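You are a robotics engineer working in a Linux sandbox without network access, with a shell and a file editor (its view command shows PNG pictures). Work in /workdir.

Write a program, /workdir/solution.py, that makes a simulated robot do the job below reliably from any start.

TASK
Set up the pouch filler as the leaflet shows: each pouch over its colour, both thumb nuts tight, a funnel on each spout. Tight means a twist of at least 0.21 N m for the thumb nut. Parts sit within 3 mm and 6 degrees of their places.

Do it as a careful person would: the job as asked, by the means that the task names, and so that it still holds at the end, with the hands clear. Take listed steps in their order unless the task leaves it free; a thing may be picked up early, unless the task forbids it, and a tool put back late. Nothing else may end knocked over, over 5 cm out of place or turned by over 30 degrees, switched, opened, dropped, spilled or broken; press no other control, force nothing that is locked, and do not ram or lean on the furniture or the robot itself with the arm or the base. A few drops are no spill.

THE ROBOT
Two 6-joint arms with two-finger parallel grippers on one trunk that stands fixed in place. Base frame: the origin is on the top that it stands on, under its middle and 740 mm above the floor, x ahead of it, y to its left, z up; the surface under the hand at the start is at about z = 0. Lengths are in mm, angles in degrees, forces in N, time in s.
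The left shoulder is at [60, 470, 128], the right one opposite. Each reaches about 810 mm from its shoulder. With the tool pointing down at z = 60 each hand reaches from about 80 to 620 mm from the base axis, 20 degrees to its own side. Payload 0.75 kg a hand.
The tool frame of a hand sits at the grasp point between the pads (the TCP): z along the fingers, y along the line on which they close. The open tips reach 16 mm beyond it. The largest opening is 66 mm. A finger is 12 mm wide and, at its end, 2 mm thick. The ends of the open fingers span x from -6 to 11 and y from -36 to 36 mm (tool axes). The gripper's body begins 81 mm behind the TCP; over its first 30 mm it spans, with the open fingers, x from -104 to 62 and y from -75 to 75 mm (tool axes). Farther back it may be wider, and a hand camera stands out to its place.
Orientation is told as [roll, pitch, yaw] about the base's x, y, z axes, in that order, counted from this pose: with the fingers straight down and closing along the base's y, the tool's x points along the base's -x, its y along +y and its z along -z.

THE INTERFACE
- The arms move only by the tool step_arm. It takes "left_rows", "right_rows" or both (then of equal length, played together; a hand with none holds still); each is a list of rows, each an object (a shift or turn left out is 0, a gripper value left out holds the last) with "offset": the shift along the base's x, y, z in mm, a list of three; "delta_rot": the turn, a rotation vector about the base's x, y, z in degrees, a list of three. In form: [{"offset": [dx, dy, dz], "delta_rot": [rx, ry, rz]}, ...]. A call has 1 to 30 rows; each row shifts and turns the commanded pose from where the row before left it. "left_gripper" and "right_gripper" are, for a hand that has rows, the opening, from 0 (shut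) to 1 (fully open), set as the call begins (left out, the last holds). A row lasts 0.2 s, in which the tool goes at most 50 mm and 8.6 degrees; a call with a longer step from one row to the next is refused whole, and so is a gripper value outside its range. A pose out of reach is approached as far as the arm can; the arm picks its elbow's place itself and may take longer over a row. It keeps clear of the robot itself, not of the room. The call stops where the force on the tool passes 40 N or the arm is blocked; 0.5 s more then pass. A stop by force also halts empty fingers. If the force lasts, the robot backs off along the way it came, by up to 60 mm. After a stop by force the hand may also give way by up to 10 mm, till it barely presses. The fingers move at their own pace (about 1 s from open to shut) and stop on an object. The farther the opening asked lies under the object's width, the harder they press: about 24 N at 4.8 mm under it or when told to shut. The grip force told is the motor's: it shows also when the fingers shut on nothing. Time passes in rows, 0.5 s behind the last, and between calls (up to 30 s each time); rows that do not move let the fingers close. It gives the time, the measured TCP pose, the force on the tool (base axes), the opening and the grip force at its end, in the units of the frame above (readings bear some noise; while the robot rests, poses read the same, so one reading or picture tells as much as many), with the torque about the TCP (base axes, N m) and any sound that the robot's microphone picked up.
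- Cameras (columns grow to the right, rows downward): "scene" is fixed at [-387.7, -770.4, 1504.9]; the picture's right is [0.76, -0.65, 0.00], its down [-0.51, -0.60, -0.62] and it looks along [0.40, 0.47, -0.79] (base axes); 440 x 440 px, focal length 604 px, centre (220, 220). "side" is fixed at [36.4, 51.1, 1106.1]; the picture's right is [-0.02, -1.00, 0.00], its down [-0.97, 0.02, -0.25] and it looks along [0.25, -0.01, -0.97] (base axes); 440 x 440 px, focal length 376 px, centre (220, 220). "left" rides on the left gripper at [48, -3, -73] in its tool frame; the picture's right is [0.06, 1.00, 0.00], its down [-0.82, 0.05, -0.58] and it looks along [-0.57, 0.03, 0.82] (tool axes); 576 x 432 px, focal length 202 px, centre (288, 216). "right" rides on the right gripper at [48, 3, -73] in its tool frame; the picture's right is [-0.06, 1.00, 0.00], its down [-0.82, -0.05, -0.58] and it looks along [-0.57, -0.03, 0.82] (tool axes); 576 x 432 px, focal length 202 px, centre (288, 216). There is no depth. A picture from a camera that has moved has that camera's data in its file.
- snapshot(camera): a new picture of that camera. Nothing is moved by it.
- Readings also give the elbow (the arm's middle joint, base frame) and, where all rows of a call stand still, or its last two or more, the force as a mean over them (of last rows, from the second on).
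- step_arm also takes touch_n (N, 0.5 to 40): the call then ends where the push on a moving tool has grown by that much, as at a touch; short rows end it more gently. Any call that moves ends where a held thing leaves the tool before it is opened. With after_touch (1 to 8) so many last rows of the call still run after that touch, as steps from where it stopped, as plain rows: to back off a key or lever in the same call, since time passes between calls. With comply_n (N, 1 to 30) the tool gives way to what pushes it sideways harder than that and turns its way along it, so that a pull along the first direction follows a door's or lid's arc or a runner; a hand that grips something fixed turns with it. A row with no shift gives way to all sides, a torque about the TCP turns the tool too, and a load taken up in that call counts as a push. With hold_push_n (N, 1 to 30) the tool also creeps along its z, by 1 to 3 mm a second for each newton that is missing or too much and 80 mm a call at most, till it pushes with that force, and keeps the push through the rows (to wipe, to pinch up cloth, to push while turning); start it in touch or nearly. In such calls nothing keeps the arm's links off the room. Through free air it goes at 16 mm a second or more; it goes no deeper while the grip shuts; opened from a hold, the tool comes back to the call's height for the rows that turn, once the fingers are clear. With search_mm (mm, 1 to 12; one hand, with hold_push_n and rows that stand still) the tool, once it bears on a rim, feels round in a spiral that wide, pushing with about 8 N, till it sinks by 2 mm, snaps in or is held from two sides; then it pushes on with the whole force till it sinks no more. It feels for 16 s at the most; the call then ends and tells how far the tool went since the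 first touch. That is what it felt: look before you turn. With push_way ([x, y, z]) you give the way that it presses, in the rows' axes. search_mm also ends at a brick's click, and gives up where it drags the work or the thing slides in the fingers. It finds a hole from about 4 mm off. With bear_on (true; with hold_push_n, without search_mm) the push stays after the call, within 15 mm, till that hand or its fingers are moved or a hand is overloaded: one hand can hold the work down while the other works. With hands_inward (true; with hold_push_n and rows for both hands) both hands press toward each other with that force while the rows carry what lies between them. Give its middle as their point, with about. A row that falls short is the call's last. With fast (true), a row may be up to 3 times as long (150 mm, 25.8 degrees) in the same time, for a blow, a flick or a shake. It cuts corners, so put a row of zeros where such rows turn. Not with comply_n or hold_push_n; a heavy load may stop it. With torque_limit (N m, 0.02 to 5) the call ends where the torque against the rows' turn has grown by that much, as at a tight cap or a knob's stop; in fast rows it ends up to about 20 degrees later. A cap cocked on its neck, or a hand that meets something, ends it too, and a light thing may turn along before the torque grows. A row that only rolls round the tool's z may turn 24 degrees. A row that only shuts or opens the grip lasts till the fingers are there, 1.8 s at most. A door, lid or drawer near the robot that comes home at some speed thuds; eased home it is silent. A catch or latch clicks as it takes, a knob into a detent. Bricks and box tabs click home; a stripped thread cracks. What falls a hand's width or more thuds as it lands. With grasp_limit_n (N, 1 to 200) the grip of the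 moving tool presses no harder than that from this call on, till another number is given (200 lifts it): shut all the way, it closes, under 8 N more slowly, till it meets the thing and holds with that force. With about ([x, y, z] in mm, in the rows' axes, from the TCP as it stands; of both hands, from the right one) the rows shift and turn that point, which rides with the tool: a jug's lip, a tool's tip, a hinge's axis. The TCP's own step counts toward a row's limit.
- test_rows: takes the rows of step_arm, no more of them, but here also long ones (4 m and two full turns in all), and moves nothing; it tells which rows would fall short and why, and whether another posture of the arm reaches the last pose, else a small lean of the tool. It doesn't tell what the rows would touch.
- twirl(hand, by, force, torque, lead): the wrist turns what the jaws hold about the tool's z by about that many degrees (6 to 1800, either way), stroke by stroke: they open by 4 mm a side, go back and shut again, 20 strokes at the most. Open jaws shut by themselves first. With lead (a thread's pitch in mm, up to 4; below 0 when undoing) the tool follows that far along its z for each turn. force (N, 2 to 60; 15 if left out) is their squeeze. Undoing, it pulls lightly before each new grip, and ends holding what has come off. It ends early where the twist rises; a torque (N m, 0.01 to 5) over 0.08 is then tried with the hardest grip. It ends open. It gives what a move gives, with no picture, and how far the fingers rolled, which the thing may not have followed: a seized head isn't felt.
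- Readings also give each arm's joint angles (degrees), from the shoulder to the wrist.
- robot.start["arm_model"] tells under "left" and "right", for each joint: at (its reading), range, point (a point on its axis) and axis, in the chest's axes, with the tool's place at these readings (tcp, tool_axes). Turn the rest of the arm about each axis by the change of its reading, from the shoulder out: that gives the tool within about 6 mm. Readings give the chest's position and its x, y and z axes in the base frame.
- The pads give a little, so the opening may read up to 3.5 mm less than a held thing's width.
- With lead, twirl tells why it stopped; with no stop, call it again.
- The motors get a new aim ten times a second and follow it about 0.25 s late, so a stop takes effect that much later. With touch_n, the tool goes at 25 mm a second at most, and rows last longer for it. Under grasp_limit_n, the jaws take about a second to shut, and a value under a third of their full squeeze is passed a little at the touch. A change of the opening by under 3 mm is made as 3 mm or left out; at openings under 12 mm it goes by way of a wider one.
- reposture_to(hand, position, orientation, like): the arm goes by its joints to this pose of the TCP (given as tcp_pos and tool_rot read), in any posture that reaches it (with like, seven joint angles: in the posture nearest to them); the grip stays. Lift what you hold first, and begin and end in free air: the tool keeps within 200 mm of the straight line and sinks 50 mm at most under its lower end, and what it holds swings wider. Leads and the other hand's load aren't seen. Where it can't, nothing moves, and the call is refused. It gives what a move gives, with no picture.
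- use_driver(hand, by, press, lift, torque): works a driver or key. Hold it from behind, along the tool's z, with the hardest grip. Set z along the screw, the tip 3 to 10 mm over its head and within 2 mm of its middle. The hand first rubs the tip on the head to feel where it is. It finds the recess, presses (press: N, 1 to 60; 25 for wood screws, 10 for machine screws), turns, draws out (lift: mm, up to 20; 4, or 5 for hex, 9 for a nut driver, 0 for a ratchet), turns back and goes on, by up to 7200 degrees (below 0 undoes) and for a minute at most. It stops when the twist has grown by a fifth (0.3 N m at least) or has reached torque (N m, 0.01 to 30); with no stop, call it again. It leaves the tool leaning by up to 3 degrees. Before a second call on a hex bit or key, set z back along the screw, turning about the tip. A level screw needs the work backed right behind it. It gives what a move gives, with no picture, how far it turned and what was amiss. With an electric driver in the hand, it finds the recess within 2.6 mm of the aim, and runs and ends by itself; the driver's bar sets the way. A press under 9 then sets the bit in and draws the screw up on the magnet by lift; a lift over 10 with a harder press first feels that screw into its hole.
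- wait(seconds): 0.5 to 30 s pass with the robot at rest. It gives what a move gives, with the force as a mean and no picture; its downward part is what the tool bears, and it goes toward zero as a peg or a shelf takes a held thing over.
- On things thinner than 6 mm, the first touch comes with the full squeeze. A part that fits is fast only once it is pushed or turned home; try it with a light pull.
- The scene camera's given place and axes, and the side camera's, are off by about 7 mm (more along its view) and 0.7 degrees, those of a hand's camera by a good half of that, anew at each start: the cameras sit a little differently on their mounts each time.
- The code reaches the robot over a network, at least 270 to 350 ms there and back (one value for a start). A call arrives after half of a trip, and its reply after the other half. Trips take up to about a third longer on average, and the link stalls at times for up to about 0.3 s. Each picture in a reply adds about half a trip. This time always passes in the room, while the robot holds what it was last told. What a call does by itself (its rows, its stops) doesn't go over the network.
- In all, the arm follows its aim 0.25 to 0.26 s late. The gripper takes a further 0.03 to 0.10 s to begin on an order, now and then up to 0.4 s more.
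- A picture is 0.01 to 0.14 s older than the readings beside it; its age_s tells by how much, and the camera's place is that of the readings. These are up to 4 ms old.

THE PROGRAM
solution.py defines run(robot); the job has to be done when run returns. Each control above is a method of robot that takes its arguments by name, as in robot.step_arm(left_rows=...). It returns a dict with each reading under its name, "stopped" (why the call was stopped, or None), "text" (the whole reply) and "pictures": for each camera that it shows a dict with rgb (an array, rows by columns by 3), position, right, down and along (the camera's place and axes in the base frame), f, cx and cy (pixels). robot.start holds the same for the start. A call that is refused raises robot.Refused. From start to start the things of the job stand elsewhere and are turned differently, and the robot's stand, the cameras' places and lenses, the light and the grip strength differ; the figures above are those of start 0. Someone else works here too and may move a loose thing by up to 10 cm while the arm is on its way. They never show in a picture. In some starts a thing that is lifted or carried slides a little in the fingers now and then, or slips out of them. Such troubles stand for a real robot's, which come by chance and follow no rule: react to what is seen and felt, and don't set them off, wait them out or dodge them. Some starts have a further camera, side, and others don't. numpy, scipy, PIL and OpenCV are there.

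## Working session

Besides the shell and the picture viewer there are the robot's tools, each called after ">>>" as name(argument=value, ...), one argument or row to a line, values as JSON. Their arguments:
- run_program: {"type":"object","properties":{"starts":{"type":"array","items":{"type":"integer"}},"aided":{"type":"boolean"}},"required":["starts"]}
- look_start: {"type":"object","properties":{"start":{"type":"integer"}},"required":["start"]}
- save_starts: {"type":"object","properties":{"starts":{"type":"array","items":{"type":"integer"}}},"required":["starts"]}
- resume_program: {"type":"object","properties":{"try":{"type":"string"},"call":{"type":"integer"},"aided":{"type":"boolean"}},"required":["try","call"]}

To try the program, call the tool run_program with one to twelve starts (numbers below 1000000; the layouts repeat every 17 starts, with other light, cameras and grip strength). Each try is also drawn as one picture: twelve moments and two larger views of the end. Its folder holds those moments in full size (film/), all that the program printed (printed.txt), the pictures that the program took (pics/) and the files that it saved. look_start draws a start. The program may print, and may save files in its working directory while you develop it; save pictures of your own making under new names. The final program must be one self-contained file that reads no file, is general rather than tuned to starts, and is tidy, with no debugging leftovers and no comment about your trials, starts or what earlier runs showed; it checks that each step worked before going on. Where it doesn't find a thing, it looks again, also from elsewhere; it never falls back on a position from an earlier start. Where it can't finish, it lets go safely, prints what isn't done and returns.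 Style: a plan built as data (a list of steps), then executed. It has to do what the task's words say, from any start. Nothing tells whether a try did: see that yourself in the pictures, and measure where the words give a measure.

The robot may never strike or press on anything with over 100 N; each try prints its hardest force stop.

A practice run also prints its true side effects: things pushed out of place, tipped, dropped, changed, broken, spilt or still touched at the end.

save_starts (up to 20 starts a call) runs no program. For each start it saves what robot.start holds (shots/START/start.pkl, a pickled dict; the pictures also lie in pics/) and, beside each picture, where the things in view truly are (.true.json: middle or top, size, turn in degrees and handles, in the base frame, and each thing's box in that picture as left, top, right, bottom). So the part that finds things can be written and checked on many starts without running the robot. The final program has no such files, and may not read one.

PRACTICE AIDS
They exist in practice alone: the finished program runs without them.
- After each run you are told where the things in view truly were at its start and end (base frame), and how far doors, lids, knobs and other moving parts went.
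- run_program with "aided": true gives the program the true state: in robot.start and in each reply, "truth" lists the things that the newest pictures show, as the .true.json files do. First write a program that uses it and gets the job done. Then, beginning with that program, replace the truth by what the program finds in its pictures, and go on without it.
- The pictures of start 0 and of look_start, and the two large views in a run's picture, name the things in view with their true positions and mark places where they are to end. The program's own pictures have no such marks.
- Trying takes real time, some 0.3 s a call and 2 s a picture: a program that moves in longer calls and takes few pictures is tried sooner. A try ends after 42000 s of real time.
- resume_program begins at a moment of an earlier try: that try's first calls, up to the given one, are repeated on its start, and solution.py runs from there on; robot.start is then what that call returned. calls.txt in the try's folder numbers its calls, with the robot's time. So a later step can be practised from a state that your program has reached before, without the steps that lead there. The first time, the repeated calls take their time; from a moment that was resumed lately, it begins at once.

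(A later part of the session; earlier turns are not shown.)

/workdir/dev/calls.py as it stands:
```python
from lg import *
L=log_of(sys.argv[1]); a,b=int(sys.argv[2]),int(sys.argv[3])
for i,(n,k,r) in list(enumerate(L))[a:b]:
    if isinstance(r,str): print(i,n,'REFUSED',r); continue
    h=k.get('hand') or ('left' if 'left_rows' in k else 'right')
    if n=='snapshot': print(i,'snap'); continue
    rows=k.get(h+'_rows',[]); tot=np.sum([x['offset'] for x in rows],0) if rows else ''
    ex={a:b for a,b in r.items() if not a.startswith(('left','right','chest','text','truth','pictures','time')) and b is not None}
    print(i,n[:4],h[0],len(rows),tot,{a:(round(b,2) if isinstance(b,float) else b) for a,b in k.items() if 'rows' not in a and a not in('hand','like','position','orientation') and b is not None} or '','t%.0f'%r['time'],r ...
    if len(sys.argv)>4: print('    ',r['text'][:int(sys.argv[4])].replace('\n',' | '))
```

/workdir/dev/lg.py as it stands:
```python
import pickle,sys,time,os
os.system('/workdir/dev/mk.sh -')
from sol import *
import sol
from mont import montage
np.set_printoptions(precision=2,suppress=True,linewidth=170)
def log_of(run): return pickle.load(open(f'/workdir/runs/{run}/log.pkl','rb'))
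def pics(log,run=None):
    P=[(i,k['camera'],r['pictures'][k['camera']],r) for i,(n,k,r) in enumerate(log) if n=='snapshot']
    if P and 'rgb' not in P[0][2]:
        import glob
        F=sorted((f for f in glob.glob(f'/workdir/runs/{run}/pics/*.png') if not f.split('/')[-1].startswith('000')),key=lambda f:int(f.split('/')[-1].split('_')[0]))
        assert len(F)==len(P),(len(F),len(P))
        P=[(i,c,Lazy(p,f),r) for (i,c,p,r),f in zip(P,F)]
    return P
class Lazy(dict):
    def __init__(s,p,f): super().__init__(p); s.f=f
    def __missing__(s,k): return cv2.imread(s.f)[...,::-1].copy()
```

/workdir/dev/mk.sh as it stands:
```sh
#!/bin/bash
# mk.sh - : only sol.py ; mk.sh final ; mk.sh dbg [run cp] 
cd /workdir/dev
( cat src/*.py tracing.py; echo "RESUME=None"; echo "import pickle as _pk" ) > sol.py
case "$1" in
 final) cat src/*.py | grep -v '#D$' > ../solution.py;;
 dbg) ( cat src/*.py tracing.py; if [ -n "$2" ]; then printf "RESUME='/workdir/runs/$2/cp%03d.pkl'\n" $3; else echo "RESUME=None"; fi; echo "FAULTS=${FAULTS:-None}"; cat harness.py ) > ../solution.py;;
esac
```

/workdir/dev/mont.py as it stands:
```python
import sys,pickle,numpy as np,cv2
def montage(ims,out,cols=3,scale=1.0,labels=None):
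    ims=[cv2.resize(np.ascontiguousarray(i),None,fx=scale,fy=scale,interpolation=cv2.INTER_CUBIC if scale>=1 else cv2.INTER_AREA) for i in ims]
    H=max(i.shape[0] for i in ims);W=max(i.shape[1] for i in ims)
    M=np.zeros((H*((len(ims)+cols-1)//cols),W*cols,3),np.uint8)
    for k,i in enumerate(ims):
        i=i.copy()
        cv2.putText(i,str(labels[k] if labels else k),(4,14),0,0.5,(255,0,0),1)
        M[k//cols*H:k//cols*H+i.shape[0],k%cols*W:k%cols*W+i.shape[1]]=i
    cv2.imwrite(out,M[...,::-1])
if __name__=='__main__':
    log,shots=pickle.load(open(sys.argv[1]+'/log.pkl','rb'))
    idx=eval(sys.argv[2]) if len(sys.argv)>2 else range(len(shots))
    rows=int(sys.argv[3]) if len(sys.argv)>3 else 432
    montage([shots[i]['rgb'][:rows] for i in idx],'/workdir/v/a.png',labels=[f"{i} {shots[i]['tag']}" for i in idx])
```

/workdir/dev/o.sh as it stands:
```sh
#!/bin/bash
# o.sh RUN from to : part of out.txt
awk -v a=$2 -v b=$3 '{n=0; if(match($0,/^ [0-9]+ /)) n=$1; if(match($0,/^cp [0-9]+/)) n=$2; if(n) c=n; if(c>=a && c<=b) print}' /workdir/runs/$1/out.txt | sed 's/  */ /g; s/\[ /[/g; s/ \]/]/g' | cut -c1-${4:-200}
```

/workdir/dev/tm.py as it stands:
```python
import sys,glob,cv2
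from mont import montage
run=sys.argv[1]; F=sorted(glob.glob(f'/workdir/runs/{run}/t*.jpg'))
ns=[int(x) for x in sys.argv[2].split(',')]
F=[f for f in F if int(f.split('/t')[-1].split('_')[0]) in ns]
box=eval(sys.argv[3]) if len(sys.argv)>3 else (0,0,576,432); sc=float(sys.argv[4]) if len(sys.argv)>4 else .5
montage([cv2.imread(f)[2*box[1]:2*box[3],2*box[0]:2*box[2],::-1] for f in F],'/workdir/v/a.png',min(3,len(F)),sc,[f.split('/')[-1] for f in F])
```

```bash
cd /workdir/dev; ./mk.sh dbg; rm -rf /workdir/runs/020_* /workdir/runs/025_*; df -h /workdir | tail -1
```

```text
/dev/vda        252G  6.6G   75G   9% /
```

>>> run_program(
  starts=[65,66,67,78,80,81,85,86,87,88,89,90],
  aided=true,
)

```text
start 65: the program ran to its end; ended at 1726 s after 902 calls; force stops 0; side effects: none; picture: runs/027_start65/film.png
truly, at the start (base frame, mm): filling stand middle [347.0, 10.0, 71.0], turned -90.0 degrees; pouch rack middle [159.0, 313.0, 20.0], turned 24.0 degrees; blue bridge middle [240.0, -5.0, 5.0], turned -90.0 degrees; empty kale pouch middle [326.0, -242.0, 60.0], turned -62.0 degrees; small funnel middle [576.0, 293.0, 28.0], turned 114.0 degrees; empty kale pouch middle [481.0, -207.0, 60.0], turned -59.0 degrees; small funnel middle [494.0, 117.0, 28.0], turned 143.0 degrees; empty carrot pouch middle [176.0, -257.0, 60.0], turned 31.0 degrees; small funnel middle [491.0, -51.0, 28.0], turned -56.0 degrees; empty carrot pouch middle [110.0, -123.0, 60.0], turned 120.0 degrees; small funnel middle [439.0, 456.0, 28.0], turned -17.0 degrees; thumb nut middle [470.0, 43.0, 10.0], turned -81.0 degrees; thumb nut middle [402.0, -204.0, 10.0], turned -169.0 degrees; leaflet middle [651.0, 8.0, 133.0], turned -89.0 degrees; funnel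 holder middle [448.0, 295.0, 7.0], turned -90.0 degrees; auger middle [288.0, -460.0, 49.0], turned -90.0 degrees
truly, at the end (base frame, mm): filling stand middle [346.0, 10.0, 71.0], turned -89.0 degrees; pouch rack middle [347.0, 10.0, 28.0], turned -90.0 degrees; blue bridge middle [346.0, 10.0, 124.0], turned -90.0 degrees; empty kale pouch middle [347.0, 38.0, 72.0], turned 2.0 degrees; small funnel middle [346.0, 39.0, 148.0], turned 133.0 degrees; empty kale pouch middle [347.0, 96.0, 72.0], turned 1.0 degrees; small funnel middle [347.0, -75.0, 148.0], turned -164.0 degrees; empty carrot pouch middle [347.0, -18.0, 72.0], turned 1.0 degrees; small funnel middle [346.0, 96.0, 148.0], turned -72.0 degrees; empty carrot pouch middle [347.0, -75.0, 72.0], turned -179.0 degrees; small funnel middle [346.0, -19.0, 148.0], turned 160.0 degrees; thumb nut middle [346.0, 160.0, 139.0], turned 110.0 degrees; thumb nut middle [349.0, -140.0, 139.0], turned -156.0 degrees; auger middle [288.0, -460.0, 49.0], turned -90.0 degrees; pusher middle [398.0, -455.0, 39.0], turned -90.0 degrees; beaker middle [488.0, -465.0, 50.0], turned -90.0 degrees
902: VERDICT r1.0 b0.0 p1.6 f0.7 p2.5 f0.7 p0.7 f1.6 p0.7 f0.7 n2.6 n0.4 cpu 96

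start 66: the program ran to its end; ended at 1812 s after 914 calls; force stops 0; side effects: none; picture: runs/027_start66/film.png
truly, at the start (base frame, mm): filling stand middle [364.0, -10.0, 71.0], turned -88.0 degrees; pouch rack middle [285.0, 334.0, 20.0], turned -88.0 degrees; blue bridge middle [241.0, 20.0, 5.0], turned -90.0 degrees; empty kale pouch middle [108.0, -47.0, 60.0], turned -18.0 degrees; small funnel middle [158.0, 270.0, 28.0], turned 18.0 degrees; empty kale pouch middle [467.0, -352.0, 60.0], turned -130.0 degrees; small funnel middle [393.0, 419.0, 28.0], turned -99.0 degrees; empty carrot pouch middle [220.0, -314.0, 60.0], turned -98.0 degrees; small funnel middle [395.0, 188.0, 24.0], turned 33.0 degrees; empty carrot pouch middle [319.0, -267.0, 60.0], turned -162.0 degrees; small funnel middle [596.0, 280.0, 28.0], turned 128.0 degrees; thumb nut middle [490.0, -193.0, 10.0], turned 71.0 degrees; thumb nut middle [483.0, -83.0, 10.0], turned -51.0 degrees; funnel holder middle [448.0, 295.0, 7.0], turned -90.0 degrees; leaflet middle [645.0, -11.0, 133.0], turned -90.0 degrees; auger middle [288.0, -460.0, 49.0], turned -90.0 degrees
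truly, at the end (base frame, mm): filling stand middle [364.0, -10.0, 71.0], turned -88.0 degrees; pouch rack middle [364.0, -11.0, 28.0], turned -88.0 degrees; blue bridge middle [364.0, -10.0, 124.0], turned 92.0 degrees; empty kale pouch middle [363.0, 19.0, 72.0], turned 1.0 degrees; small funnel middle [368.0, -95.0, 148.0], turned 107.0 degrees; empty kale pouch middle [360.0, 76.0, 72.0], turned 3.0 degrees; small funnel middle [365.0, -38.0, 148.0], turned 53.0 degrees; empty carrot pouch middle [365.0, -39.0, 72.0], turned 1.0 degrees; small funnel middle [360.0, 76.0, 148.0], turned 52.0 degrees; empty carrot pouch middle [368.0, -96.0, 72.0], turned -177.0 degrees; small funnel middle [362.0, 19.0, 148.0], turned 129.0 degrees; thumb nut middle [358.0, 140.0, 139.0], turned -157.0 degrees; thumb nut middle [371.0, -160.0, 139.0], turned -147.0 degrees; auger middle [288.0, -460.0, 49.0], turned -90.0 degrees; pusher middle [398.0, -455.0, 39.0], turned -90.0 degrees; beaker middle [488.0, -465.0, 50.0], turned -90.0 degrees
914: VERDICT r1.0 b0.0 p0.5 f1.1 p1.2 f0.5 p0.5 f1.2 p1.2 f1.1 n0.8 n1.8 cpu 164

start 67: the program ran to its end; ended at 1417 s after 670 calls; force stops 1, the hardest at 48 N; side effects: none; picture: runs/027_start67/film.png
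truly, at the start (base frame, mm): filling stand middle [348.0, 9.0, 71.0], turned -88.0 degrees; pouch rack middle [105.0, 263.0, 20.0], turned -11.0 degrees; blue bridge middle [219.0, 4.0, 5.0], turned -84.0 degrees; empty kale pouch middle [63.0, -149.0, 60.0], turned -17.0 degrees; small funnel middle [282.0, 407.0, 28.0], turned 91.0 degrees; empty kale pouch middle [487.0, -304.0, 60.0], turned -118.0 degrees; small funnel middle [473.0, 482.0, 28.0], turned -130.0 degrees; empty carrot pouch middle [232.0, -287.0, 60.0], turned 31.0 degrees; small funnel middle [406.0, 253.0, 33.0], turned -90.0 degrees; empty carrot pouch middle [393.0, -279.0, 60.0], turned -84.0 degrees; small funnel middle [574.0, 334.0, 28.0], turned 40.0 degrees; thumb nut middle [348.0, 216.0, 10.0], turned 3.0 degrees; thumb nut middle [488.0, -57.0, 10.0], turned 101.0 degrees; funnel holder middle [448.0, 295.0, 7.0], turned -90.0 degrees; leaflet middle [638.0, 24.0, 133.0], turned -88.0 degrees; auger middle [288.0, -460.0, 49.0], turned -90.0 degrees
truly, at the end (base frame, mm): filling stand middle [348.0, 9.0, 71.0], turned -88.0 degrees; pouch rack middle [105.0, 263.0, 20.0], turned -11.0 degrees; blue bridge middle [180.0, -22.0, 5.0], turned -84.0 degrees; empty kale pouch middle [63.0, -149.0, 60.0], turned -17.0 degrees; small funnel middle [282.0, 407.0, 28.0], turned 91.0 degrees; empty kale pouch middle [487.0, -304.0, 60.0], turned -118.0 degrees; small funnel middle [473.0, 482.0, 28.0], turned -130.0 degrees; empty carrot pouch middle [232.0, -287.0, 60.0], turned 31.0 degrees; small funnel middle [406.0, 253.0, 33.0], turned -90.0 degrees; empty carrot pouch middle [393.0, -279.0, 60.0], turned -84.0 degrees; small funnel middle [574.0, 334.0, 28.0], turned 40.0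 degrees; thumb nut middle [117.0, -20.0, 10.0], turned -131.0 degrees; thumb nut middle [119.0, -85.0, 10.0], turned -125.0 degrees; auger middle [288.0, -460.0, 49.0], turned -90.0 degrees; pusher middle [398.0, -455.0, 39.0], turned -90.0 degrees; beaker middle [488.0, -465.0, 50.0], turned -90.0 degrees
131: rack at +0: stopped in row 8 (left hand): the force on the tool passed its limit at 48 N (the readings are from after the stop)
252: rack at +0: the rack has slid along its length
337: rack at +0: the rack has slid along its length
420: rack at +0: the rack has slid along its length
503: rack at +0: the rack has slid along its length
587: rack at +0: the rack has slid along its length
670: Not done: seating the rack at +0
670: VERDICT r351.6y77 b208.2y4 p297.2y-19 f340.7 p265.4y60 f425.4 p242.1y29 f205.1 p207.2y-86 f352.4 n295.1 n273.2 cpu 162

start 78: the program ran to its end; ended at 2430 s after 1242 calls; force stops 0; side effects: none; picture: runs/027_start78/film.png
truly, at the start (base frame, mm): filling stand middle [345.0, 6.0, 71.0], turned -90.0 degrees; pouch rack middle [192.0, 301.0, 20.0], turned -6.0 degrees; blue bridge middle [240.0, -5.0, 5.0], turned -90.0 degrees; empty kale pouch middle [136.0, 5.0, 60.0], turned 172.0 degrees; small funnel middle [100.0, 78.0, 28.0], turned 14.0 degrees; empty kale pouch middle [404.0, -359.0, 60.0], turned -29.0 degrees; small funnel middle [558.0, 347.0, 28.0], turned -160.0 degrees; empty carrot pouch middle [213.0, -360.0, 60.0], turned -122.0 degrees; small funnel middle [381.0, 262.0, 33.0], turned -90.0 degrees; empty carrot pouch middle [264.0, -248.0, 60.0], turned -134.0 degrees; small funnel middle [333.0, 454.0, 28.0], turned -44.0 degrees; thumb nut middle [463.0, -164.0, 10.0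], turned -43.0 degrees; thumb nut middle [465.0, -74.0, 10.0], turned -97.0 degrees; pusher middle [398.0, -455.0, 39.0], turned -90.0 degrees; beaker middle [488.0, -465.0, 50.0], turned -90.0 degrees; strainer middle [423.0, -575.0, 43.0], turned -90.0 degrees
truly, at the end (base frame, mm): filling stand middle [345.0, 6.0, 71.0], turned -90.0 degrees; pouch rack middle [346.0, 7.0, 28.0], turned 90.0 degrees; blue bridge middle [345.0, 6.0, 124.0], turned 90.0 degrees; empty kale pouch middle [347.0, 92.0, 72.0], turned 1.0 degrees; small funnel middle [345.0, -79.0, 148.0], turned -54.0 degrees; empty kale pouch middle [346.0, 34.0, 72.0], turned 180.0 degrees; small funnel middle [346.0, 35.0, 148.0], turned -112.0 degrees; empty carrot pouch middle [345.0, -79.0, 72.0], turned 179.0 degrees; small funnel middle [346.0, 91.0, 148.0], turned -163.0 degrees; empty carrot pouch middle [345.0, -21.0, 72.0], turned 180.0 degrees; small funnel middle [345.0, -22.0, 148.0], turned 6.0 degrees; thumb nut middle [345.0, 156.0, 139.0], turned 31.0 degrees; thumb nut middle [345.0, -144.0, 139.0], turned -12.0 degrees; pusher middle [398.0, -455.0, 39.0], turned -90.0 degrees; auger middle [288.0, -460.0, 49.0], turned -90.0 degrees; beaker middle [488.0, -465.0, 50.0], turned -90.0 degrees
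141: rack at +0: stopped in row 5 (left hand): the held thing left the tool
257: rack at +0: the rack sits off its place
396: kale at +86: stopped in row 5 (left hand): the held thing left the tool
1062: funnel at +86: stopped in row 5 (left hand): the held thing left the tool
1242: VERDICT r1.4 b0.0 p2.1 f0.5 p1.1 f1.1 p0.5 f1.1 p1.5 f0.5 n0.0 n0.0 cpu 192

start 80: the program ran to its end; ended at 1647 s after 828 calls; force stops 0; side effects: none; picture: runs/027_start80/film.png
truly, at the start (base frame, mm): filling stand middle [357.0, -5.0, 71.0], turned -90.0 degrees; pouch rack middle [184.0, 280.0, 20.0], turned -10.0 degrees; blue bridge middle [192.0, -18.0, 5.0], turned -85.0 degrees; empty kale pouch middle [262.0, -359.0, 60.0], turned 47.0 degrees; small funnel middle [481.0, 397.0, 28.0], turned 35.0 degrees; empty kale pouch middle [403.0, -329.0, 60.0], turned 7.0 degrees; small funnel middle [647.0, 284.0, 28.0], turned 158.0 degrees; empty carrot pouch middle [257.0, -261.0, 60.0], turned 12.0 degrees; small funnel middle [397.0, 244.0, 33.0], turned -92.0 degrees; empty carrot pouch middle [453.0, -237.0, 60.0], turned -140.0 degrees; small funnel middle [562.0, 289.0, 28.0], turned -24.0 degrees; thumb nut middle [480.0, 145.0, 10.0], turned -162.0 degrees; thumb nut middle [481.0, 6.0, 10.0], turned 54.0 degrees; pusher middle [398.0, -455.0, 39.0], turned -90.0 degrees; auger middle [288.0, -460.0, 49.0], turned -90.0 degrees; funnel holder middle [440.0, 285.0, 7.0], turned -92.0 degrees
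truly, at the end (base frame, mm): filling stand middle [357.0, -5.0, 71.0], turned -90.0 degrees; pouch rack middle [358.0, -5.0, 28.0], turned -90.0 degrees; blue bridge middle [357.0, -5.0, 124.0], turned -90.0 degrees; empty kale pouch middle [357.0, 23.0, 72.0], turned -179.0 degrees; small funnel middle [357.0, -90.0, 148.0], turned 94.0 degrees; empty kale pouch middle [358.0, 80.0, 72.0], turned -1.0 degrees; small funnel middle [358.0, 80.0, 148.0], turned 106.0 degrees; empty carrot pouch middle [357.0, -33.0, 72.0], turned 0.0 degrees; small funnel middle [357.0, 23.0, 148.0], turned -135.0 degrees; empty carrot pouch middle [357.0, -91.0, 72.0], turned -180.0 degrees; small funnel middle [357.0, -34.0, 148.0], turned -107.0 degrees; thumb nut middle [358.0, 145.0, 139.0], turned 65.0 degrees; thumb nut middle [358.0, -155.0, 139.0], turned 166.0 degrees; auger middle [288.0, -460.0, 49.0], turned -90.0 degrees; pusher middle [398.0, -455.0, 39.0], turned -90.0 degrees; beaker middle [488.0, -465.0, 50.0], turned -90.0 degrees
828: VERDICT r1.0 b0.0 p0.5 f0.5 p1.1 f1.1 p0.5 f0.5 p0.5 f0.5 n1.0 n1.0 cpu 112

start 81: the program ran to its end; ended at 3829 s after 1748 calls; force stops 0; side effects: none; picture: runs/027_start81/film.png
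truly, at the start (base frame, mm): filling stand middle [351.0, -16.0, 71.0], turned -92.0 degrees; pouch rack middle [193.0, 275.0, 20.0], turned 175.0 degrees; blue bridge middle [227.0, 26.0, 5.0], turned -94.0 degrees; empty kale pouch middle [476.0, -137.0, 60.0], turned 124.0 degrees; small funnel middle [411.0, 367.0, 33.0], turned -84.0 degrees; empty kale pouch middle [439.0, -308.0, 60.0], turned -7.0 degrees; small funnel middle [564.0, 441.0, 20.0], turned 132.0 degrees; empty carrot pouch middle [167.0, -246.0, 60.0], turned 40.0 degrees; small funnel middle [305.0, 393.0, 28.0], turned 19.0 degrees; empty carrot pouch middle [364.0, -228.0, 60.0], turned 2.0 degrees; small funnel middle [597.0, 265.0, 28.0], turned -77.0 degrees; thumb nut middle [502.0, 16.0, 10.0], turned -90.0 degrees; thumb nut middle [482.0, 82.0, 10.0], turned 74.0 degrees; funnel holder middle [457.0, 330.0, 7.0], turned -84.0 degrees; leaflet middle [635.0, -19.0, 133.0], turned -89.0 degrees; pusher middle [398.0, -455.0, 39.0], turned -90.0 degrees
truly, at the end (base frame, mm): 
112: rack at +0: stopped in row 5 (right hand): the held thing left the tool
224: rack at +0: the stand is no longer where it was seen
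647: bridge at +0: stopped in row 7 (right hand): the held thing left the tool
767: bridge at +0: stopped in row 10 (right hand): the held thing left the tool
868: bridge at +0: stopped in row 3 (right hand): the held thing left the tool
1210: VERDICT nudge nut [ 89. -14.  -9.] [([154.0, -368.0, 10.0], 180)] [([154.0, -368.0, 10.0], 180)]
1210: nut at -150: no loose nut was found
1286: nut at -150: no loose nut was found
1362: nut at -150: no loose nut was found
1438: nut at -150: no loose nut was found
1514: nut at -150: no loose nut was found
1590: nut at -150: no loose nut was found
1666: nut at -150: no loose nut was found
1748: Not done: seating the nut at -150
1748: VERDICT r1.0 b1.4 p1.8 f324.1 p1.8 f445.6t72 p1.8y3 f348.5 p2.1 f334.2 n307.0t180 n1.2 cpu 458

start 85: the program ran to its end; ended at 1741 s after 862 calls; force stops 0; side effects: none; picture: runs/027_start85/film.png
truly, at the start (base frame, mm): filling stand middle [368.0, 49.0, 71.0], turned -89.0 degrees; pouch rack middle [294.0, 376.0, 20.0], turned -96.0 degrees; blue bridge middle [245.0, 27.0, 5.0], turned -89.0 degrees; empty kale pouch middle [123.0, 65.0, 60.0], turned 16.0 degrees; small funnel middle [459.0, 458.0, 28.0], turned 87.0 degrees; empty kale pouch middle [454.0, -312.0, 60.0], turned -89.0 degrees; small funnel middle [671.0, 290.0, 28.0], turned -48.0 degrees; empty carrot pouch middle [150.0, -305.0, 60.0], turned 144.0 degrees; small funnel middle [146.0, 266.0, 28.0], turned -176.0 degrees; empty carrot pouch middle [335.0, -224.0, 60.0], turned -176.0 degrees; small funnel middle [618.0, 440.0, 28.0], turned -162.0 degrees; thumb nut middle [171.0, 170.0, 10.0], turned -46.0 degrees; thumb nut middle [477.0, 207.0, 10.0], turned 76.0 degrees; funnel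 holder middle [448.0, 345.0, 7.0], turned -90.0 degrees; leaflet middle [611.0, 10.0, 133.0], turned -90.0 degrees; pusher middle [398.0, -405.0, 39.0], turned -90.0 degrees
truly, at the end (base frame, mm): filling stand middle [368.0, 49.0, 71.0], turned -89.0 degrees; pouch rack middle [369.0, 48.0, 28.0], turned -89.0 degrees; blue bridge middle [368.0, 50.0, 124.0], turned 91.0 degrees; empty kale pouch middle [366.0, 134.0, 72.0], turned 0.0 degrees; small funnel middle [367.0, 77.0, 148.0], turned -101.0 degrees; empty kale pouch middle [368.0, 77.0, 72.0], turned -2.0 degrees; small funnel middle [366.0, 135.0, 148.0], turned -74.0 degrees; empty carrot pouch middle [370.0, -36.0, 72.0], turned -178.0 degrees; small funnel middle [370.0, -36.0, 148.0], turned -90.0 degrees; empty carrot pouch middle [369.0, 21.0, 72.0], turned -175.0 degrees; small funnel middle [368.0, 21.0, 148.0], turned 25.0 degrees; thumb nut middle [365.0, 199.0, 139.0], turned 66.0 degrees; thumb nut middle [372.0, -101.0, 139.0], turned -57.0 degrees; auger middle [288.0, -410.0, 49.0], turned -90.0 degrees; pusher middle [398.0, -405.0, 39.0], turned -90.0 degrees; wiper cage middle [283.0, -525.0, 36.0], turned -90.0 degrees
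61: rack at +0: the bridge has slid along its length
862: VERDICT r1.4 b1.0 p0.7 f0.7 p0.7y-3 f0.7 p0.7 f0.7 p0.7y4 f0.7 n0.4 n1.4 cpu 119

start 86: the program ran to its end; ended at 2016 s after 1017 calls; force stops 0; side effects: none; picture: runs/027_start86/film.png
truly, at the start (base frame, mm): filling stand middle [357.0, -5.0, 71.0], turned -90.0 degrees; pouch rack middle [297.0, 315.0, 20.0], turned -92.0 degrees; blue bridge middle [206.0, -5.0, 5.0], turned -79.0 degrees; empty kale pouch middle [259.0, -309.0, 60.0], turned -158.0 degrees; small funnel middle [445.0, 446.0, 28.0], turned 30.0 degrees; empty kale pouch middle [470.0, -381.0, 60.0], turned 15.0 degrees; small funnel middle [482.0, 288.0, 33.0], turned -93.0 degrees; empty carrot pouch middle [365.0, -354.0, 60.0], turned 109.0 degrees; small funnel middle [167.0, 259.0, 28.0], turned -150.0 degrees; empty carrot pouch middle [469.0, -183.0, 60.0], turned 93.0 degrees; small funnel middle [607.0, 242.0, 28.0], turned 135.0 degrees; thumb nut middle [467.0, -68.0, 10.0], turned 38.0 degrees; thumb nut middle [482.0, 69.0, 10.0], turned -58.0 degrees; funnel holder middle [438.0, 248.0, 7.0], turned -93.0 degrees; leaflet middle [634.0, -31.0, 133.0], turned -88.0 degrees; auger middle [288.0, -460.0, 49.0], turned -90.0 degrees
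truly, at the end (base frame, mm): filling stand middle [357.0, -5.0, 71.0], turned -90.0 degrees; pouch rack middle [359.0, -6.0, 28.0], turned 90.0 degrees; blue bridge middle [358.0, -5.0, 124.0], turned -90.0 degrees; empty kale pouch middle [357.0, 80.0, 72.0], turned -179.0 degrees; small funnel middle [358.0, 23.0, 148.0], turned 76.0 degrees; empty kale pouch middle [358.0, 23.0, 72.0], turned 178.0 degrees; small funnel middle [358.0, -90.0, 148.0], turned -173.0 degrees; empty carrot pouch middle [358.0, -90.0, 72.0], turned -179.0 degrees; small funnel middle [358.0, -34.0, 148.0], turned -73.0 degrees; empty carrot pouch middle [358.0, -33.0, 72.0], turned -178.0 degrees; small funnel middle [358.0, 80.0, 148.0], turned 101.0 degrees; thumb nut middle [358.0, -155.0, 139.0], turned 123.0 degrees; thumb nut middle [358.0, 145.0, 139.0], turned 144.0 degrees; auger middle [288.0, -460.0, 49.0], turned -90.0 degrees; pusher middle [398.0, -455.0, 39.0], turned -90.0 degrees; beaker middle [488.0, -465.0, 50.0], turned -90.0 degrees
132: rack at +0: the rack has slid along its length
409: carrot at -86: stopped in row 2 (right hand): the held thing left the tool
1017: VERDICT r2.2 b1.0 p0.5 f1.1 p1.1y-2 f1.1 p1.1 f1.1 p1.1y2 f1.1 n1.0 n1.0 cpu 176

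start 87: the program ran to its end; ended at 1807 s after 936 calls; force stops 0; side effects: none; picture: runs/027_start87/film.png
truly, at the start (base frame, mm): filling stand middle [369.0, -7.0, 71.0], turned -88.0 degrees; pouch rack middle [283.0, 312.0, 20.0], turned -84.0 degrees; blue bridge middle [256.0, -24.0, 5.0], turned -92.0 degrees; empty kale pouch middle [122.0, -85.0, 60.0], turned 122.0 degrees; small funnel middle [168.0, 194.0, 28.0], turned -93.0 degrees; empty kale pouch middle [235.0, -330.0, 60.0], turned -133.0 degrees; small funnel middle [420.0, 425.0, 28.0], turned -38.0 degrees; empty carrot pouch middle [411.0, -323.0, 60.0], turned 55.0 degrees; small funnel middle [377.0, 198.0, 21.0], turned 155.0 degrees; empty carrot pouch middle [453.0, -232.0, 60.0], turned -175.0 degrees; small funnel middle [493.0, 155.0, 28.0], turned 53.0 degrees; thumb nut middle [108.0, 16.0, 10.0], turned -15.0 degrees; thumb nut middle [486.0, -20.0, 10.0], turned 127.0 degrees; funnel holder middle [461.0, 292.0, 7.0], turned -94.0 degrees; leaflet middle [642.0, -5.0, 133.0], turned -90.0 degrees; pusher middle [398.0, -455.0, 39.0], turned -90.0 degrees
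truly, at the end (base frame, mm): filling stand middle [369.0, -7.0, 71.0], turned -89.0 degrees; pouch rack middle [369.0, -8.0, 28.0], turned -88.0 degrees; blue bridge middle [370.0, -6.0, 124.0], turned -89.0 degrees; empty kale pouch middle [367.0, 79.0, 72.0], turned -179.0 degrees; small funnel middle [372.0, -92.0, 148.0], turned -100.0 degrees; empty kale pouch middle [369.0, 21.0, 72.0], turned 3.0 degrees; small funnel middle [371.0, -35.0, 148.0], turned -157.0 degrees; empty carrot pouch middle [372.0, -92.0, 72.0], turned 7.0 degrees; small funnel middle [368.0, 79.0, 148.0], turned -162.0 degrees; empty carrot pouch middle [370.0, -35.0, 72.0], turned -177.0 degrees; small funnel middle [369.0, 22.0, 148.0], turned 99.0 degrees; thumb nut middle [373.0, -157.0, 139.0], turned 65.0 degrees; thumb nut middle [366.0, 143.0, 139.0], turned -160.0 degrees; auger middle [288.0, -460.0, 49.0], turned -90.0 degrees; pusher middle [398.0, -455.0, 39.0], turned -90.0 degrees; beaker middle [488.0, -465.0, 50.0], turned -90.0 degrees
124: rack at +0: the nut is no longer where it was seen
936: VERDICT r1.0 b1.4 p0.7 f1.6 p0.7y2 f1.6 p1.6y6 f0.7 p0.7y2 f0.7 n1.4 n0.4 cpu 122

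start 88: the program ran to its end; ended at 1757 s after 896 calls; force stops 0; side effects: none; picture: runs/027_start88/film.png
truly, at the start (base frame, mm): filling stand middle [353.0, -15.0, 71.0], turned -90.0 degrees; pouch rack middle [232.0, 346.0, 20.0], turned 60.0 degrees; blue bridge middle [242.0, -5.0, 5.0], turned -90.0 degrees; empty kale pouch middle [149.0, -266.0, 60.0], turned -13.0 degrees; small funnel middle [380.0, 435.0, 28.0], turned 95.0 degrees; empty kale pouch middle [452.0, -287.0, 60.0], turned 97.0 degrees; small funnel middle [524.0, 395.0, 28.0], turned -95.0 degrees; empty carrot pouch middle [297.0, -310.0, 60.0], turned -97.0 degrees; small funnel middle [388.0, 220.0, 33.0], turned -92.0 degrees; empty carrot pouch middle [464.0, -94.0, 60.0], turned -93.0 degrees; small funnel middle [474.0, 123.0, 28.0], turned -65.0 degrees; thumb nut middle [499.0, 50.0, 10.0], turned 49.0 degrees; thumb nut middle [141.0, -85.0, 10.0], turned 157.0 degrees; funnel holder middle [431.0, 260.0, 7.0], turned -92.0 degrees; auger middle [288.0, -460.0, 49.0], turned -90.0 degrees; pusher middle [398.0, -455.0, 39.0], turned -90.0 degrees
truly, at the end (base frame, mm): filling stand middle [353.0, -14.0, 71.0], turned -90.0 degrees; pouch rack middle [353.0, -14.0, 28.0], turned -90.0 degrees; blue bridge middle [352.0, -14.0, 124.0], turned 90.0 degrees; empty kale pouch middle [353.0, 14.0, 72.0], turned -2.0 degrees; small funnel middle [352.0, 15.0, 148.0], turned 110.0 degrees; empty kale pouch middle [353.0, 73.0, 72.0], turned -179.0 degrees; small funnel middle [352.0, -42.0, 148.0], turned 75.0 degrees; empty carrot pouch middle [352.0, -42.0, 72.0], turned -1.0 degrees; small funnel middle [353.0, -100.0, 148.0], turned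 -20.0 degrees; empty carrot pouch middle [353.0, -99.0, 72.0], turned -2.0 degrees; small funnel middle [352.0, 72.0, 148.0], turned -33.0 degrees; thumb nut middle [353.0, -164.0, 139.0], turned -114.0 degrees; thumb nut middle [353.0, 136.0, 139.0], turned 17.0 degrees; auger middle [288.0, -460.0, 49.0], turned -90.0 degrees; pusher middle [398.0, -455.0, 39.0], turned -90.0 degrees; beaker middle [488.0, -465.0, 50.0], turned -90.0 degrees
896: VERDICT r0.0 b1.0 p0.5y-2 f1.1 p1.5 f1.1 p1.1 f0.5 p0.5y-2 f1.1 n0.0 n0.0 cpu 122

start 89: the program ran to its end; ended at 4432 s after 2138 calls; force stops 0; side effects: none; picture: runs/027_start89/film.png
truly, at the start (base frame, mm): filling stand middle [357.0, -5.0, 71.0], turned -90.0 degrees; pouch rack middle [133.0, 301.0, 20.0], turned -160.0 degrees; blue bridge middle [240.0, -5.0, 5.0], turned -90.0 degrees; empty kale pouch middle [187.0, -331.0, 60.0], turned -79.0 degrees; small funnel middle [482.0, 198.0, 28.0], turned 79.0 degrees; empty kale pouch middle [346.0, -321.0, 60.0], turned -21.0 degrees; small funnel middle [329.0, 235.0, 28.0], turned -176.0 degrees; empty carrot pouch middle [126.0, -40.0, 60.0], turned -150.0 degrees; small funnel middle [413.0, 278.0, 33.0], turned -90.0 degrees; empty carrot pouch middle [485.0, -140.0, 60.0], turned 5.0 degrees; small funnel middle [592.0, 273.0, 28.0], turned 163.0 degrees; thumb nut middle [443.0, -305.0, 10.0], turned 118.0 degrees; thumb nut middle [439.0, -218.0, 10.0], turned 60.0 degrees; leaflet middle [642.0, -5.0, 133.0], turned -90.0 degrees; funnel holder middle [454.0, 320.0, 7.0], turned -90.0 degrees; auger middle [288.0, -460.0, 49.0], turned -90.0 degrees
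truly, at the end (base frame, mm): filling stand middle [357.0, -5.0, 71.0], turned -90.0 degrees; pouch rack middle [358.0, -5.0, 28.0], turned 90.0 degrees; blue bridge middle [357.0, -6.0, 124.0], turned -90.0 degrees; empty kale pouch middle [358.0, 23.0, 72.0], turned 180.0 degrees; small funnel middle [358.0, -35.0, 148.0], turned 128.0 degrees; empty kale pouch middle [358.0, 81.0, 72.0], turned 1.0 degrees; small funnel middle [357.0, 23.0, 148.0], turned -136.0 degrees; empty carrot pouch middle [358.0, -91.0, 72.0], turned 1.0 degrees; small funnel middle [357.0, -92.0, 148.0], turned -52.0 degrees; empty carrot pouch middle [358.0, -34.0, 72.0], turned -2.0 degrees; small funnel middle [466.0, 115.0, 28.0], turned 36.0 degrees; thumb nut middle [358.0, -155.0, 139.0], turned -27.0 degrees; thumb nut middle [358.0, 145.0, 139.0], turned -117.0 degrees; auger middle [288.0, -460.0, 49.0], turned -90.0 degrees; pusher middle [398.0, -455.0, 39.0], turned -90.0 degrees; beaker middle [488.0, -465.0, 50.0], turned -90.0 degrees
188: kale at +86: stopped in row 6 (right hand): the held thing left the tool
633: carrot at -86: the carrot sits off its place
926: nut at -150: stopped in row 5 (right hand): the held thing left the tool
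1122: funnel at -86: the funnel is no longer where it was seen
1388: VERDICT nudge funnel [-74. -66.   0.] [([656.0, 283.0, 21.0], 72)] [([647.0, 266.0, 20.0], 72)]
1388: funnel at +86: no way to take the funnel was found
1525: VERDICT nudge funnel [-87.  22.  -9.] [([647.0, 266.0, 20.0], 72)] [([624.0, 263.0, 21.0], 72)]
1610: VERDICT nudge funnel [-43. -32.   0.] [([624.0, 263.0, 21.0], 72)] [([618.0, 243.0, 20.0], 72)]
1693: VERDICT nudge funnel [-83.  34.  -9.] [([618.0, 243.0, 20.0], 72)] [([610.0, 227.0, 21.0], 72)]
1693: funnel at +86: no way to take the funnel was found
1749: funnel at +86: no way to take the funnel was found
1806: funnel at +86: no way to take the funnel was found
1941: VERDICT nudge funnel [-86.  27.  -9.] [([610.0, 227.0, 21.0], 72)] [([568.0, 224.0, 21.0], 70)]
2037: VERDICT nudge funnel [-72. -68.   0.] [([568.0, 224.0, 21.0], 70)] [([482.0, 211.0, 20.0], 72)]
2058: funnel at +86: stopped in row 6 (left hand): the held thing left the tool
2138: Not done: seating the funnel at +86
2138: VERDICT r1.0 b1.0 p1.1 f1.8 p1.1 f0.5 p1.1 f1.5 p1.1y-2 f165.7 n1.0 n1.0 cpu 377

start 90: the program ran to its end; ended at 2140 s after 1081 calls; force stops 0; side effects: none; picture: runs/027_start90/film.png
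truly, at the start (base frame, mm): filling stand middle [351.0, 10.0, 71.0], turned -91.0 degrees; pouch rack middle [283.0, 389.0, 20.0], turned -89.0 degrees; blue bridge middle [218.0, -38.0, 5.0], turned -92.0 degrees; empty kale pouch middle [398.0, -283.0, 60.0], turned -127.0 degrees; small funnel middle [615.0, 355.0, 28.0], turned 132.0 degrees; empty kale pouch middle [271.0, -354.0, 60.0], turned -42.0 degrees; small funnel middle [622.0, 256.0, 28.0], turned -19.0 degrees; empty carrot pouch middle [488.0, -174.0, 60.0], turned -67.0 degrees; small funnel middle [82.0, 117.0, 28.0], turned -114.0 degrees; empty carrot pouch middle [499.0, -315.0, 60.0], turned 85.0 degrees; small funnel middle [466.0, 388.0, 28.0], turned 84.0 degrees; thumb nut middle [506.0, 136.0, 10.0], turned -144.0 degrees; thumb nut middle [480.0, -15.0, 10.0], turned -117.0 degrees; pusher middle [398.0, -455.0, 39.0], turned -90.0 degrees; funnel holder middle [445.0, 302.0, 7.0], turned -88.0 degrees; auger middle [288.0, -460.0, 49.0], turned -90.0 degrees
truly, at the end (base frame, mm): filling stand middle [351.0, 10.0, 71.0], turned -91.0 degrees; pouch rack middle [351.0, 10.0, 28.0], turned -91.0 degrees; blue bridge middle [351.0, 9.0, 124.0], turned -91.0 degrees; empty kale pouch middle [352.0, 96.0, 72.0], turned -180.0 degrees; small funnel middle [351.0, -20.0, 148.0], turned -8.0 degrees; empty kale pouch middle [352.0, 38.0, 72.0], turned 177.0 degrees; small funnel middle [353.0, 95.0, 148.0], turned -35.0 degrees; empty carrot pouch middle [350.0, -18.0, 72.0], turned -2.0 degrees; small funnel middle [349.0, -76.0, 148.0], turned 9.0 degrees; empty carrot pouch middle [349.0, -75.0, 72.0], turned 177.0 degrees; small funnel middle [352.0, 38.0, 148.0], turned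 -12.0 degrees; thumb nut middle [354.0, 160.0, 139.0], turned 150.0 degrees; thumb nut middle [348.0, -140.0, 139.0], turned -57.0 degrees; auger middle [288.0, -460.0, 49.0], turned -90.0 degrees; pusher middle [398.0, -455.0, 39.0], turned -90.0 degrees; beaker middle [488.0, -465.0, 50.0], turned -90.0 degrees
428: bridge at +0: stopped in row 8 (left hand): the held thing left the tool
511: bridge at +0: the bridge is no longer where it was seen
1081: VERDICT r0.0 b1.0 p0.7 f1.6 p0.7y-2 f0.7 p0.7 f0.7 p0.7y-2 f0.7 n0.4 n0.4 cpu 177
```

```bash
cd /workdir/dev; ./o.sh 027_start67 110 345 190 | head -34; python calls.py 027_start67 126 131 | cut -c1-200; echo; ./o.sh 027_start86 120 200 190 | head -8;  ./o.sh 027_start85 50 70 190 | head -8
```

```text
 111 put_down nut s0.80/14 e[-0.4 -2.6 1.6] y0.0 t0.7/1 slip [0.2 0.7 0.7 0.1 0.6 0.]
 121 put_down nut s0.96/26 e[0.6 -2. 0.3] y0.0 t0.0/0 slip [0.2 0.8 0.6 0.1 0.6 0.]
cp 122 RELAY nut left 10.5 [342. 221.] [126. -17.] lean 15>15 tilt 0>0
 129 approach nut s0.96/24 e[-2.2 0. 0.6] y0.0 t0.0/0 slip [1.6 -0.4 0.9 -0.1 0.2 -0.]
Trouble in seating the rack at +0 mm along the stand: stopped in row 8 (left hand): the force on the tool passed its limit at 48 N (the readings are from after the stop); the commanded pose 
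scene bri[183 -21] sta[350 11] rac[106 263] hol[448 299] kal[492 -301] kal[67 -149] car[237 -285] car[398 -276] nut[123 -85] fun[406 256] fun[281 409] fun[574 339] fun[471 486] nut[348 219] 
cp 207 RELAY nut left 10.5 [342. 221.] [126. -17.] lean 15>15 tilt 0>0
 213 approach nut s0.96/24 e[-2.3 0.1 0.2] y0.0 t0.1/0 slip [1.5 -0.6 0.8 0. 0.1 -0.]
 216 approach nut s0.96/24 e[-1.9 0.4 0.4] y0.0 t0.1/0 slip [1.4 -0.3 0. 0.1 -0.4 -0.3]
 219 approach nut s0.96/24 e[-1.8 0.6 0.4] y0.0 t0.1/0 slip [1.6 -0.1 -0.1 0.4 -0.3 -0.3]
 gripped 27.7 [-1.6 0.7 0.3] 29.1
 follow nut 0.00>0.93 [-1.6 0. -0. -0.1 -0. -0.2]
 227 pick nut s0.94/15 e[-2. 0.8 0.7] y0.0 t0.1/0 slip [1.4 -0.4 0.2 0.1 -0.2 -0.1]
 232 put_down nut s0.94/15 e[0.5 -2.6 0.] y0.0 t0.2/0 slip [0.1 -0.3 -1.3 0.1 -0.3 -0.1]
 242 put_down nut s0.96/24 e[0.3 -2.4 0.4] y0.0 t0.0/0 slip [-0.2 -0.3 -1. 0. -0.3 0.]
cp 243 STEP rack left 1.9 [105. 263.] [350. 11.] lean 20>20 tilt 0>0
 247 approach rack s0.85/59 e[-2.4 -1.9 0.2] y0.4 t0.0/0 slip [0.1 -0. -0.4 0.2 -0.2 -0.]
 249 approach rack s0.73/32 e[-3.2 -2. 0.2] y0.5 t0.0/0 slip [0.1 0. -0.4 0.2 -0. -0.]
 252 approach rack s0.54/23 e[-2.7 -1.7 0.2] y-0.0 t0.0/0 slip [-0. -0. -0.1 0. -0.1 0.]
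Trouble in seating the rack at +0 mm along the stand: the rack has slid along its length
scene bri[183 -21] sta[351 11] hol[448 299] kal[492 -300] kal[67 -149] car[237 -285] car[398 -276] nut[123 -85] fun[406 256] fun[281 409] fun[574 339] fun[471 486] nut[120 -20] rac[105 263] 
cp 329 STEP rack left 1.9 [105. 262.] [350. 11.] lean 20>20 tilt 0>0
 332 approach rack s0.85/59 e[-2.7 -1.8 0.3] y0.4 t0.0/0 slip [0.1 -0.1 -0.1 0.2 -0.2 -0.]
 334 approach rack s0.79/32 e[-3.2 -1.8 0.4] y0.4 t0.0/0 slip [0.1 -0. -0.3 0.1 -0. -0.]
 337 approach rack s0.68/24 e[-2.7 -1.6 0.4] y-0.0 t0.0/0 slip [-0.1 -0. -0.2 0. -0. 0.]
Trouble in seating the rack at +0 mm along the stand: the rack has slid along its length
scene bri[183 -21] sta[351 11] hol[448 299] kal[492 -300] kal[67 -149] car[237 -285] car[398 -277] nut[123 -85] fun[406 256] fun[281 409] fun[573 339] fun[472 486] nut[120 -20] rac[106 263] 
126 step l 7 [-26.21 -41.6  -41.5 ] {'left_gripper': 0.7} t266 [323.3, 233.5, 82.8] [-0.4, -0.5, 0.9] w 46.6 0.1 
127 step l 2 [ 20.1  -20.31   1.85] {'left_gripper': 0.7} t267 [339.7, 215.7, 78.4] [-2.1, 2.0, -0.7] w 46.6 0.1 
128 step l 5 [-0.3  -2.14 10.45]  t269 [339.5, 214.7, 82.9] [0.2, -1.0, -1.2] w 46.6 0.1 
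129 snap
130 step l 8 [  1.6    3.65 -41.39]  t272 [344.5, 211.2, 69.8] [-1.9, 4.5, 3.2] w 45.9 0.0 {'stopped': 'stopped in row 8 (left hand): the force on the tool passed its limit at 48 N (the readings are f

 126 put_down nut s0.97/30 e[-1.3 -0.5 0.] y0.0 t0.0/0 slip [0.3 -1.4 0.2 0.3 0.2 0.]
cp 127 STEP rack left 1.1 [305. 315.] [359. -4.] lean 0>0 tilt 0>0
 132 approach rack s0.67/95 e[-3.1 -56.5 -1.] y0.4 t0.0/0 slip [-0.1 -0.7 -0.5 -0. 0.3 0.1]
Trouble in seating the rack at +0 mm along the stand: the rack has slid along its length
scene bri[211 -4] sta[363 -4] hol[443 249] kal[265 -308] kal[475 -380] car[475 -182] car[371 -353] nut[472 -273] nut[151 -85] fun[170 259] fun[486 289] fun[449 447] fun[612 243] rac[307 375]
cp 53 RELAY bridge right 1.7 [239. 28.] [118. -118.] lean 5>5 tilt 0>0
 58 approach bridge s0.97/104 e[-0.6 -0.1 0.2] y-0.4 t0.0/0 slip [-0. -0.9 -0.6 0.1 -0. -0.]
 61 approach bridge s0.53/102 e[-0.8 93.5 0.6] y-0.4 t0.0/0 slip [0.3 -0.8 -0.4 -0. -0.1 0.]
Trouble in seating the rack at +0 mm along the stand: the bridge has slid along its length
scene sta[363 47] rac[288 375] hol[442 344] kal[450 -315] kal[117 63] car[330 -227] car[145 -308] nut[166 169] nut[471 206] fun[665 288] fun[141 264] fun[453 457] fun[611 440] bri[235 -71] g
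```

```bash
cd /workdir/dev; python tm.py 027_start67 129,247,252 "(0,0,576,432)" 0.55
```

```text
(no output)
```

View /workdir/v/a.png

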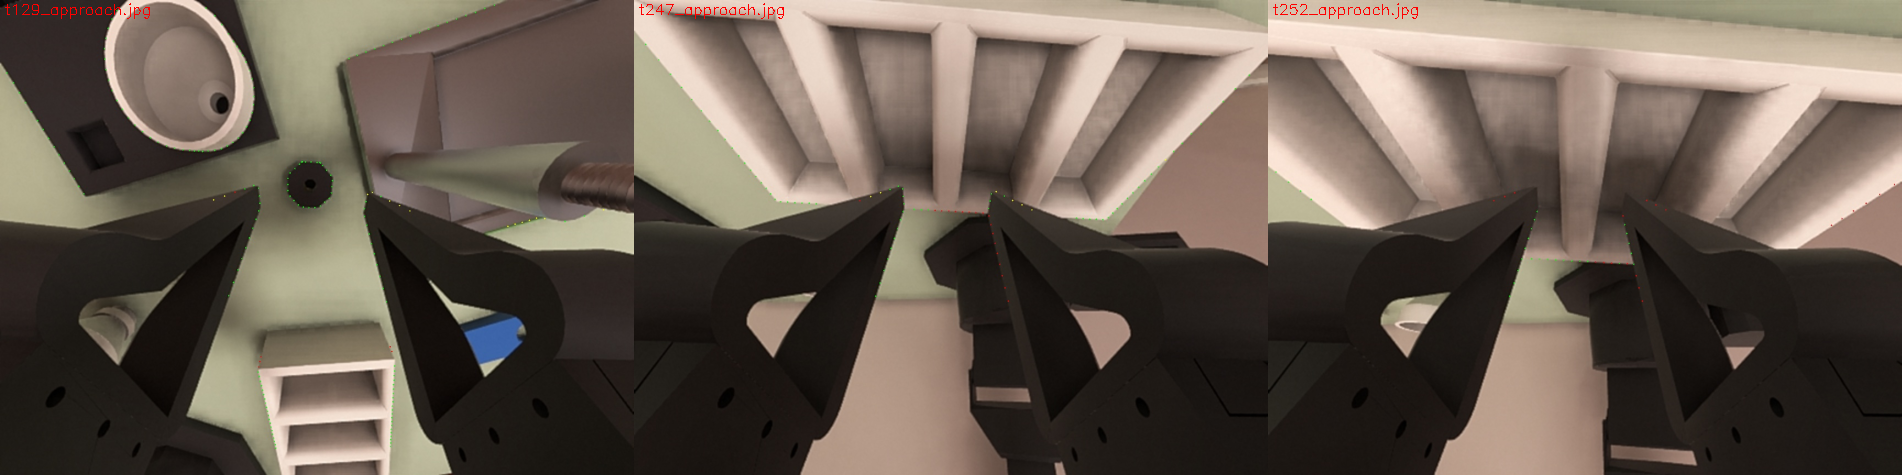

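```bash
cd /workdir/dev; grep -a "^cp\|^scene\|Trouble\|VERDICT" /workdir/runs/027_start81/out.txt | sed 's/  */ /g; s/\[ /[/g' | cut -c1-230 | head -44
```

```text
scene bri[229 26] sta[353 -16] rac[195 275] hol[459 331] kal[478 -136] kal[441 -308] car[366 -228] car[169 -246] nut[484 83] nut[504 16] fun[412 368] fun[307 393] fun[600 265] fun[566 441]T71 gauge [2.4 -0. ]
cp 53 RELAY bridge left 1.6 [229. 24.] [184. 9.] lean 5>5 tilt 0>0
cp 85 RELAY nut right 4.4 [501. 15.] [279. -279.] lean 30>30 tilt 0>0
Trouble in seating the rack at +0 mm along the stand: stopped in row 5 (right hand): the held thing left the tool; the commanded pose is now the measured one
scene bri[182 12] sta[354 -16] rac[195 275] hol[459 330] kal[478 -136] kal[440 -308] car[366 -228] car[169 -246] nut[484 83] fun[412 367] fun[307 393] fun[600 265] fun[565 441]T70 gauge [2.6 0.4]
cp 199 STEP rack left 1.2 [195. 276.] [355. -16.] lean 10>10 tilt 0>0
Trouble in seating the rack at +0 mm along the stand: the stand is no longer where it was seen
scene bri[182 12] sta[354 -16] hol[459 331] kal[478 -136] kal[440 -308] car[366 -228] car[169 -246] nut[484 83] fun[412 367] fun[307 393] fun[600 265] fun[566 440]T71 rac[214 267] gauge [2.5 0.4]
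cp 342 STEP rack left 1.2 [214. 269.] [355. -16.] lean 10>10 tilt 0>0
cp 379 STEP kale right 0.7 [440. -311.] [356. 67.] lean 30>30 tilt 0>0
cp 422 STEP kale right 0.3 [477. -137.] [354. 12.] lean 20>20 tilt 0>0
cp 460 STEP kale left 0.1 [357. 13.] [355. 11.] lean 10>10 tilt 0>0
cp 501 cp 501 STEP carrot right 0.1 [169. -248.] [353. -43.] lean 10>10 tilt 0>0
cp 544 STEP carrot right 0.1 [355. -43.] [353. -43.] lean 10>10 tilt 0>0
cp 586 STEP carrot right 0.1 [366. -226.] [351. -100.] lean 10>10 tilt 0>0
cp 629 STEP bridge right 0.5 [182. 14.] [354. -14.] lean 10>10 tilt 0>0
Trouble in seating the bridge at +0 mm along the stand: stopped in row 7 (right hand): the held thing left the tool; the commanded pose is now the measured one
scene sta[353 -16] hol[459 330] nut[484 83] fun[412 367] fun[307 393] fun[600 265] fun[566 441]T71 bri[186 12] nut[156 -368]T174 gauge [2.2 0.4]
cp 746 STEP bridge right 0.5 [187. 14.] [353. -14.] lean 10>10 tilt 0>0
Trouble in seating the bridge at +0 mm along the stand: stopped in row 10 (right hand): the held thing left the tool; the commanded pose is now the measured one
scene sta[353 -16] hol[459 331] nut[484 83] fun[412 367] fun[307 393] fun[600 265] fun[566 441]T71 nut[155 -369]T174 bri[177 39] gauge [2.5 0. ]
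cp 846 STEP bridge right 0.5 [177. 40.] [354. -14.] lean 10>10 tilt 0>0
Trouble in seating the bridge at +0 mm along the stand: stopped in row 3 (right hand): the held thing left the tool; the commanded pose is now the measured one
scene sta[354 -16] hol[459 331] nut[484 83] fun[412 367] fun[306 393] fun[600 265] fun[565 440]T71 nut[156 -369]T176 bri[176 37] gauge [2.5 0.2]
cp 951 STEP bridge right 0.5 [176. 39.] [354. -14.] lean 10>10 tilt 0>0
cp 996 STEP nut left 2.9 [484. 83.] [359. 134.] lean 0>0 tilt 0>0
cp 1045 TIGHTEN left
cp 1120 NUDGE nut right 6.2 [149. -354.] [238. -368.] lean 40>40 tilt 176>176
scene sta[353 -16] hol[459 330] fun[412 367] fun[307 393] fun[600 265] fun[566 441]T71 gauge [2.5 0.4]
VERDICT nudge nut [89. -14. -9.] [([154.0, -368.0, 10.0], 180)] [([154.0, -368.0, 10.0], 180)]
cp 1210 Trouble in seating the nut at -150 mm along the stand: no loose nut was found
scene sta[353 -15] hol[459 331] fun[412 367] fun[306 393] fun[600 265] fun[566 441]T71 gauge [2.4 0.7]
cp 1286 Trouble in seating the nut at -150 mm along the stand: no loose nut was found
scene sta[353 -15] hol[459 330] fun[412 367] fun[307 393] fun[600 265] fun[565 440]T71 gauge [2.4 0.5]
cp 1362 Trouble in seating the nut at -150 mm along the stand: no loose nut was found
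scene sta[353 -15] hol[458 330] fun[412 367] fun[307 393] fun[599 265] fun[566 440]T71 gauge [2.2 0.6]
cp 1438 Trouble in seating the nut at -150 mm along the stand: no loose nut was found
scene sta[353 -16] hol[459 331] fun[412 367] fun[307 393] fun[599 265] fun[565 440]T72 gauge [2.2 0.3]
cp 1514 Trouble in seating the nut at -150 mm along the stand: no loose nut was found
scene sta[353 -15] hol[459 331] fun[413 368] fun[307 392] fun[600 265] fun[565 441]T71 gauge [2.5 0.6]
cp 1590 Trouble in seating the nut at -150 mm along the stand: no loose nut was found
scene sta[354 -16] hol[459 331] fun[412 367] fun[307 392] fun[600 265] fun[566 441]T71 gauge [2.5 0.3]
cp 1666 Trouble in seating the nut at -150 mm along the stand: no loose nut was found
scene sta[353 -15] hol[459 331] fun[412 367] fun[307 392] fun[600 265] fun[566 441]T72 gauge [2.3 0.5]
```

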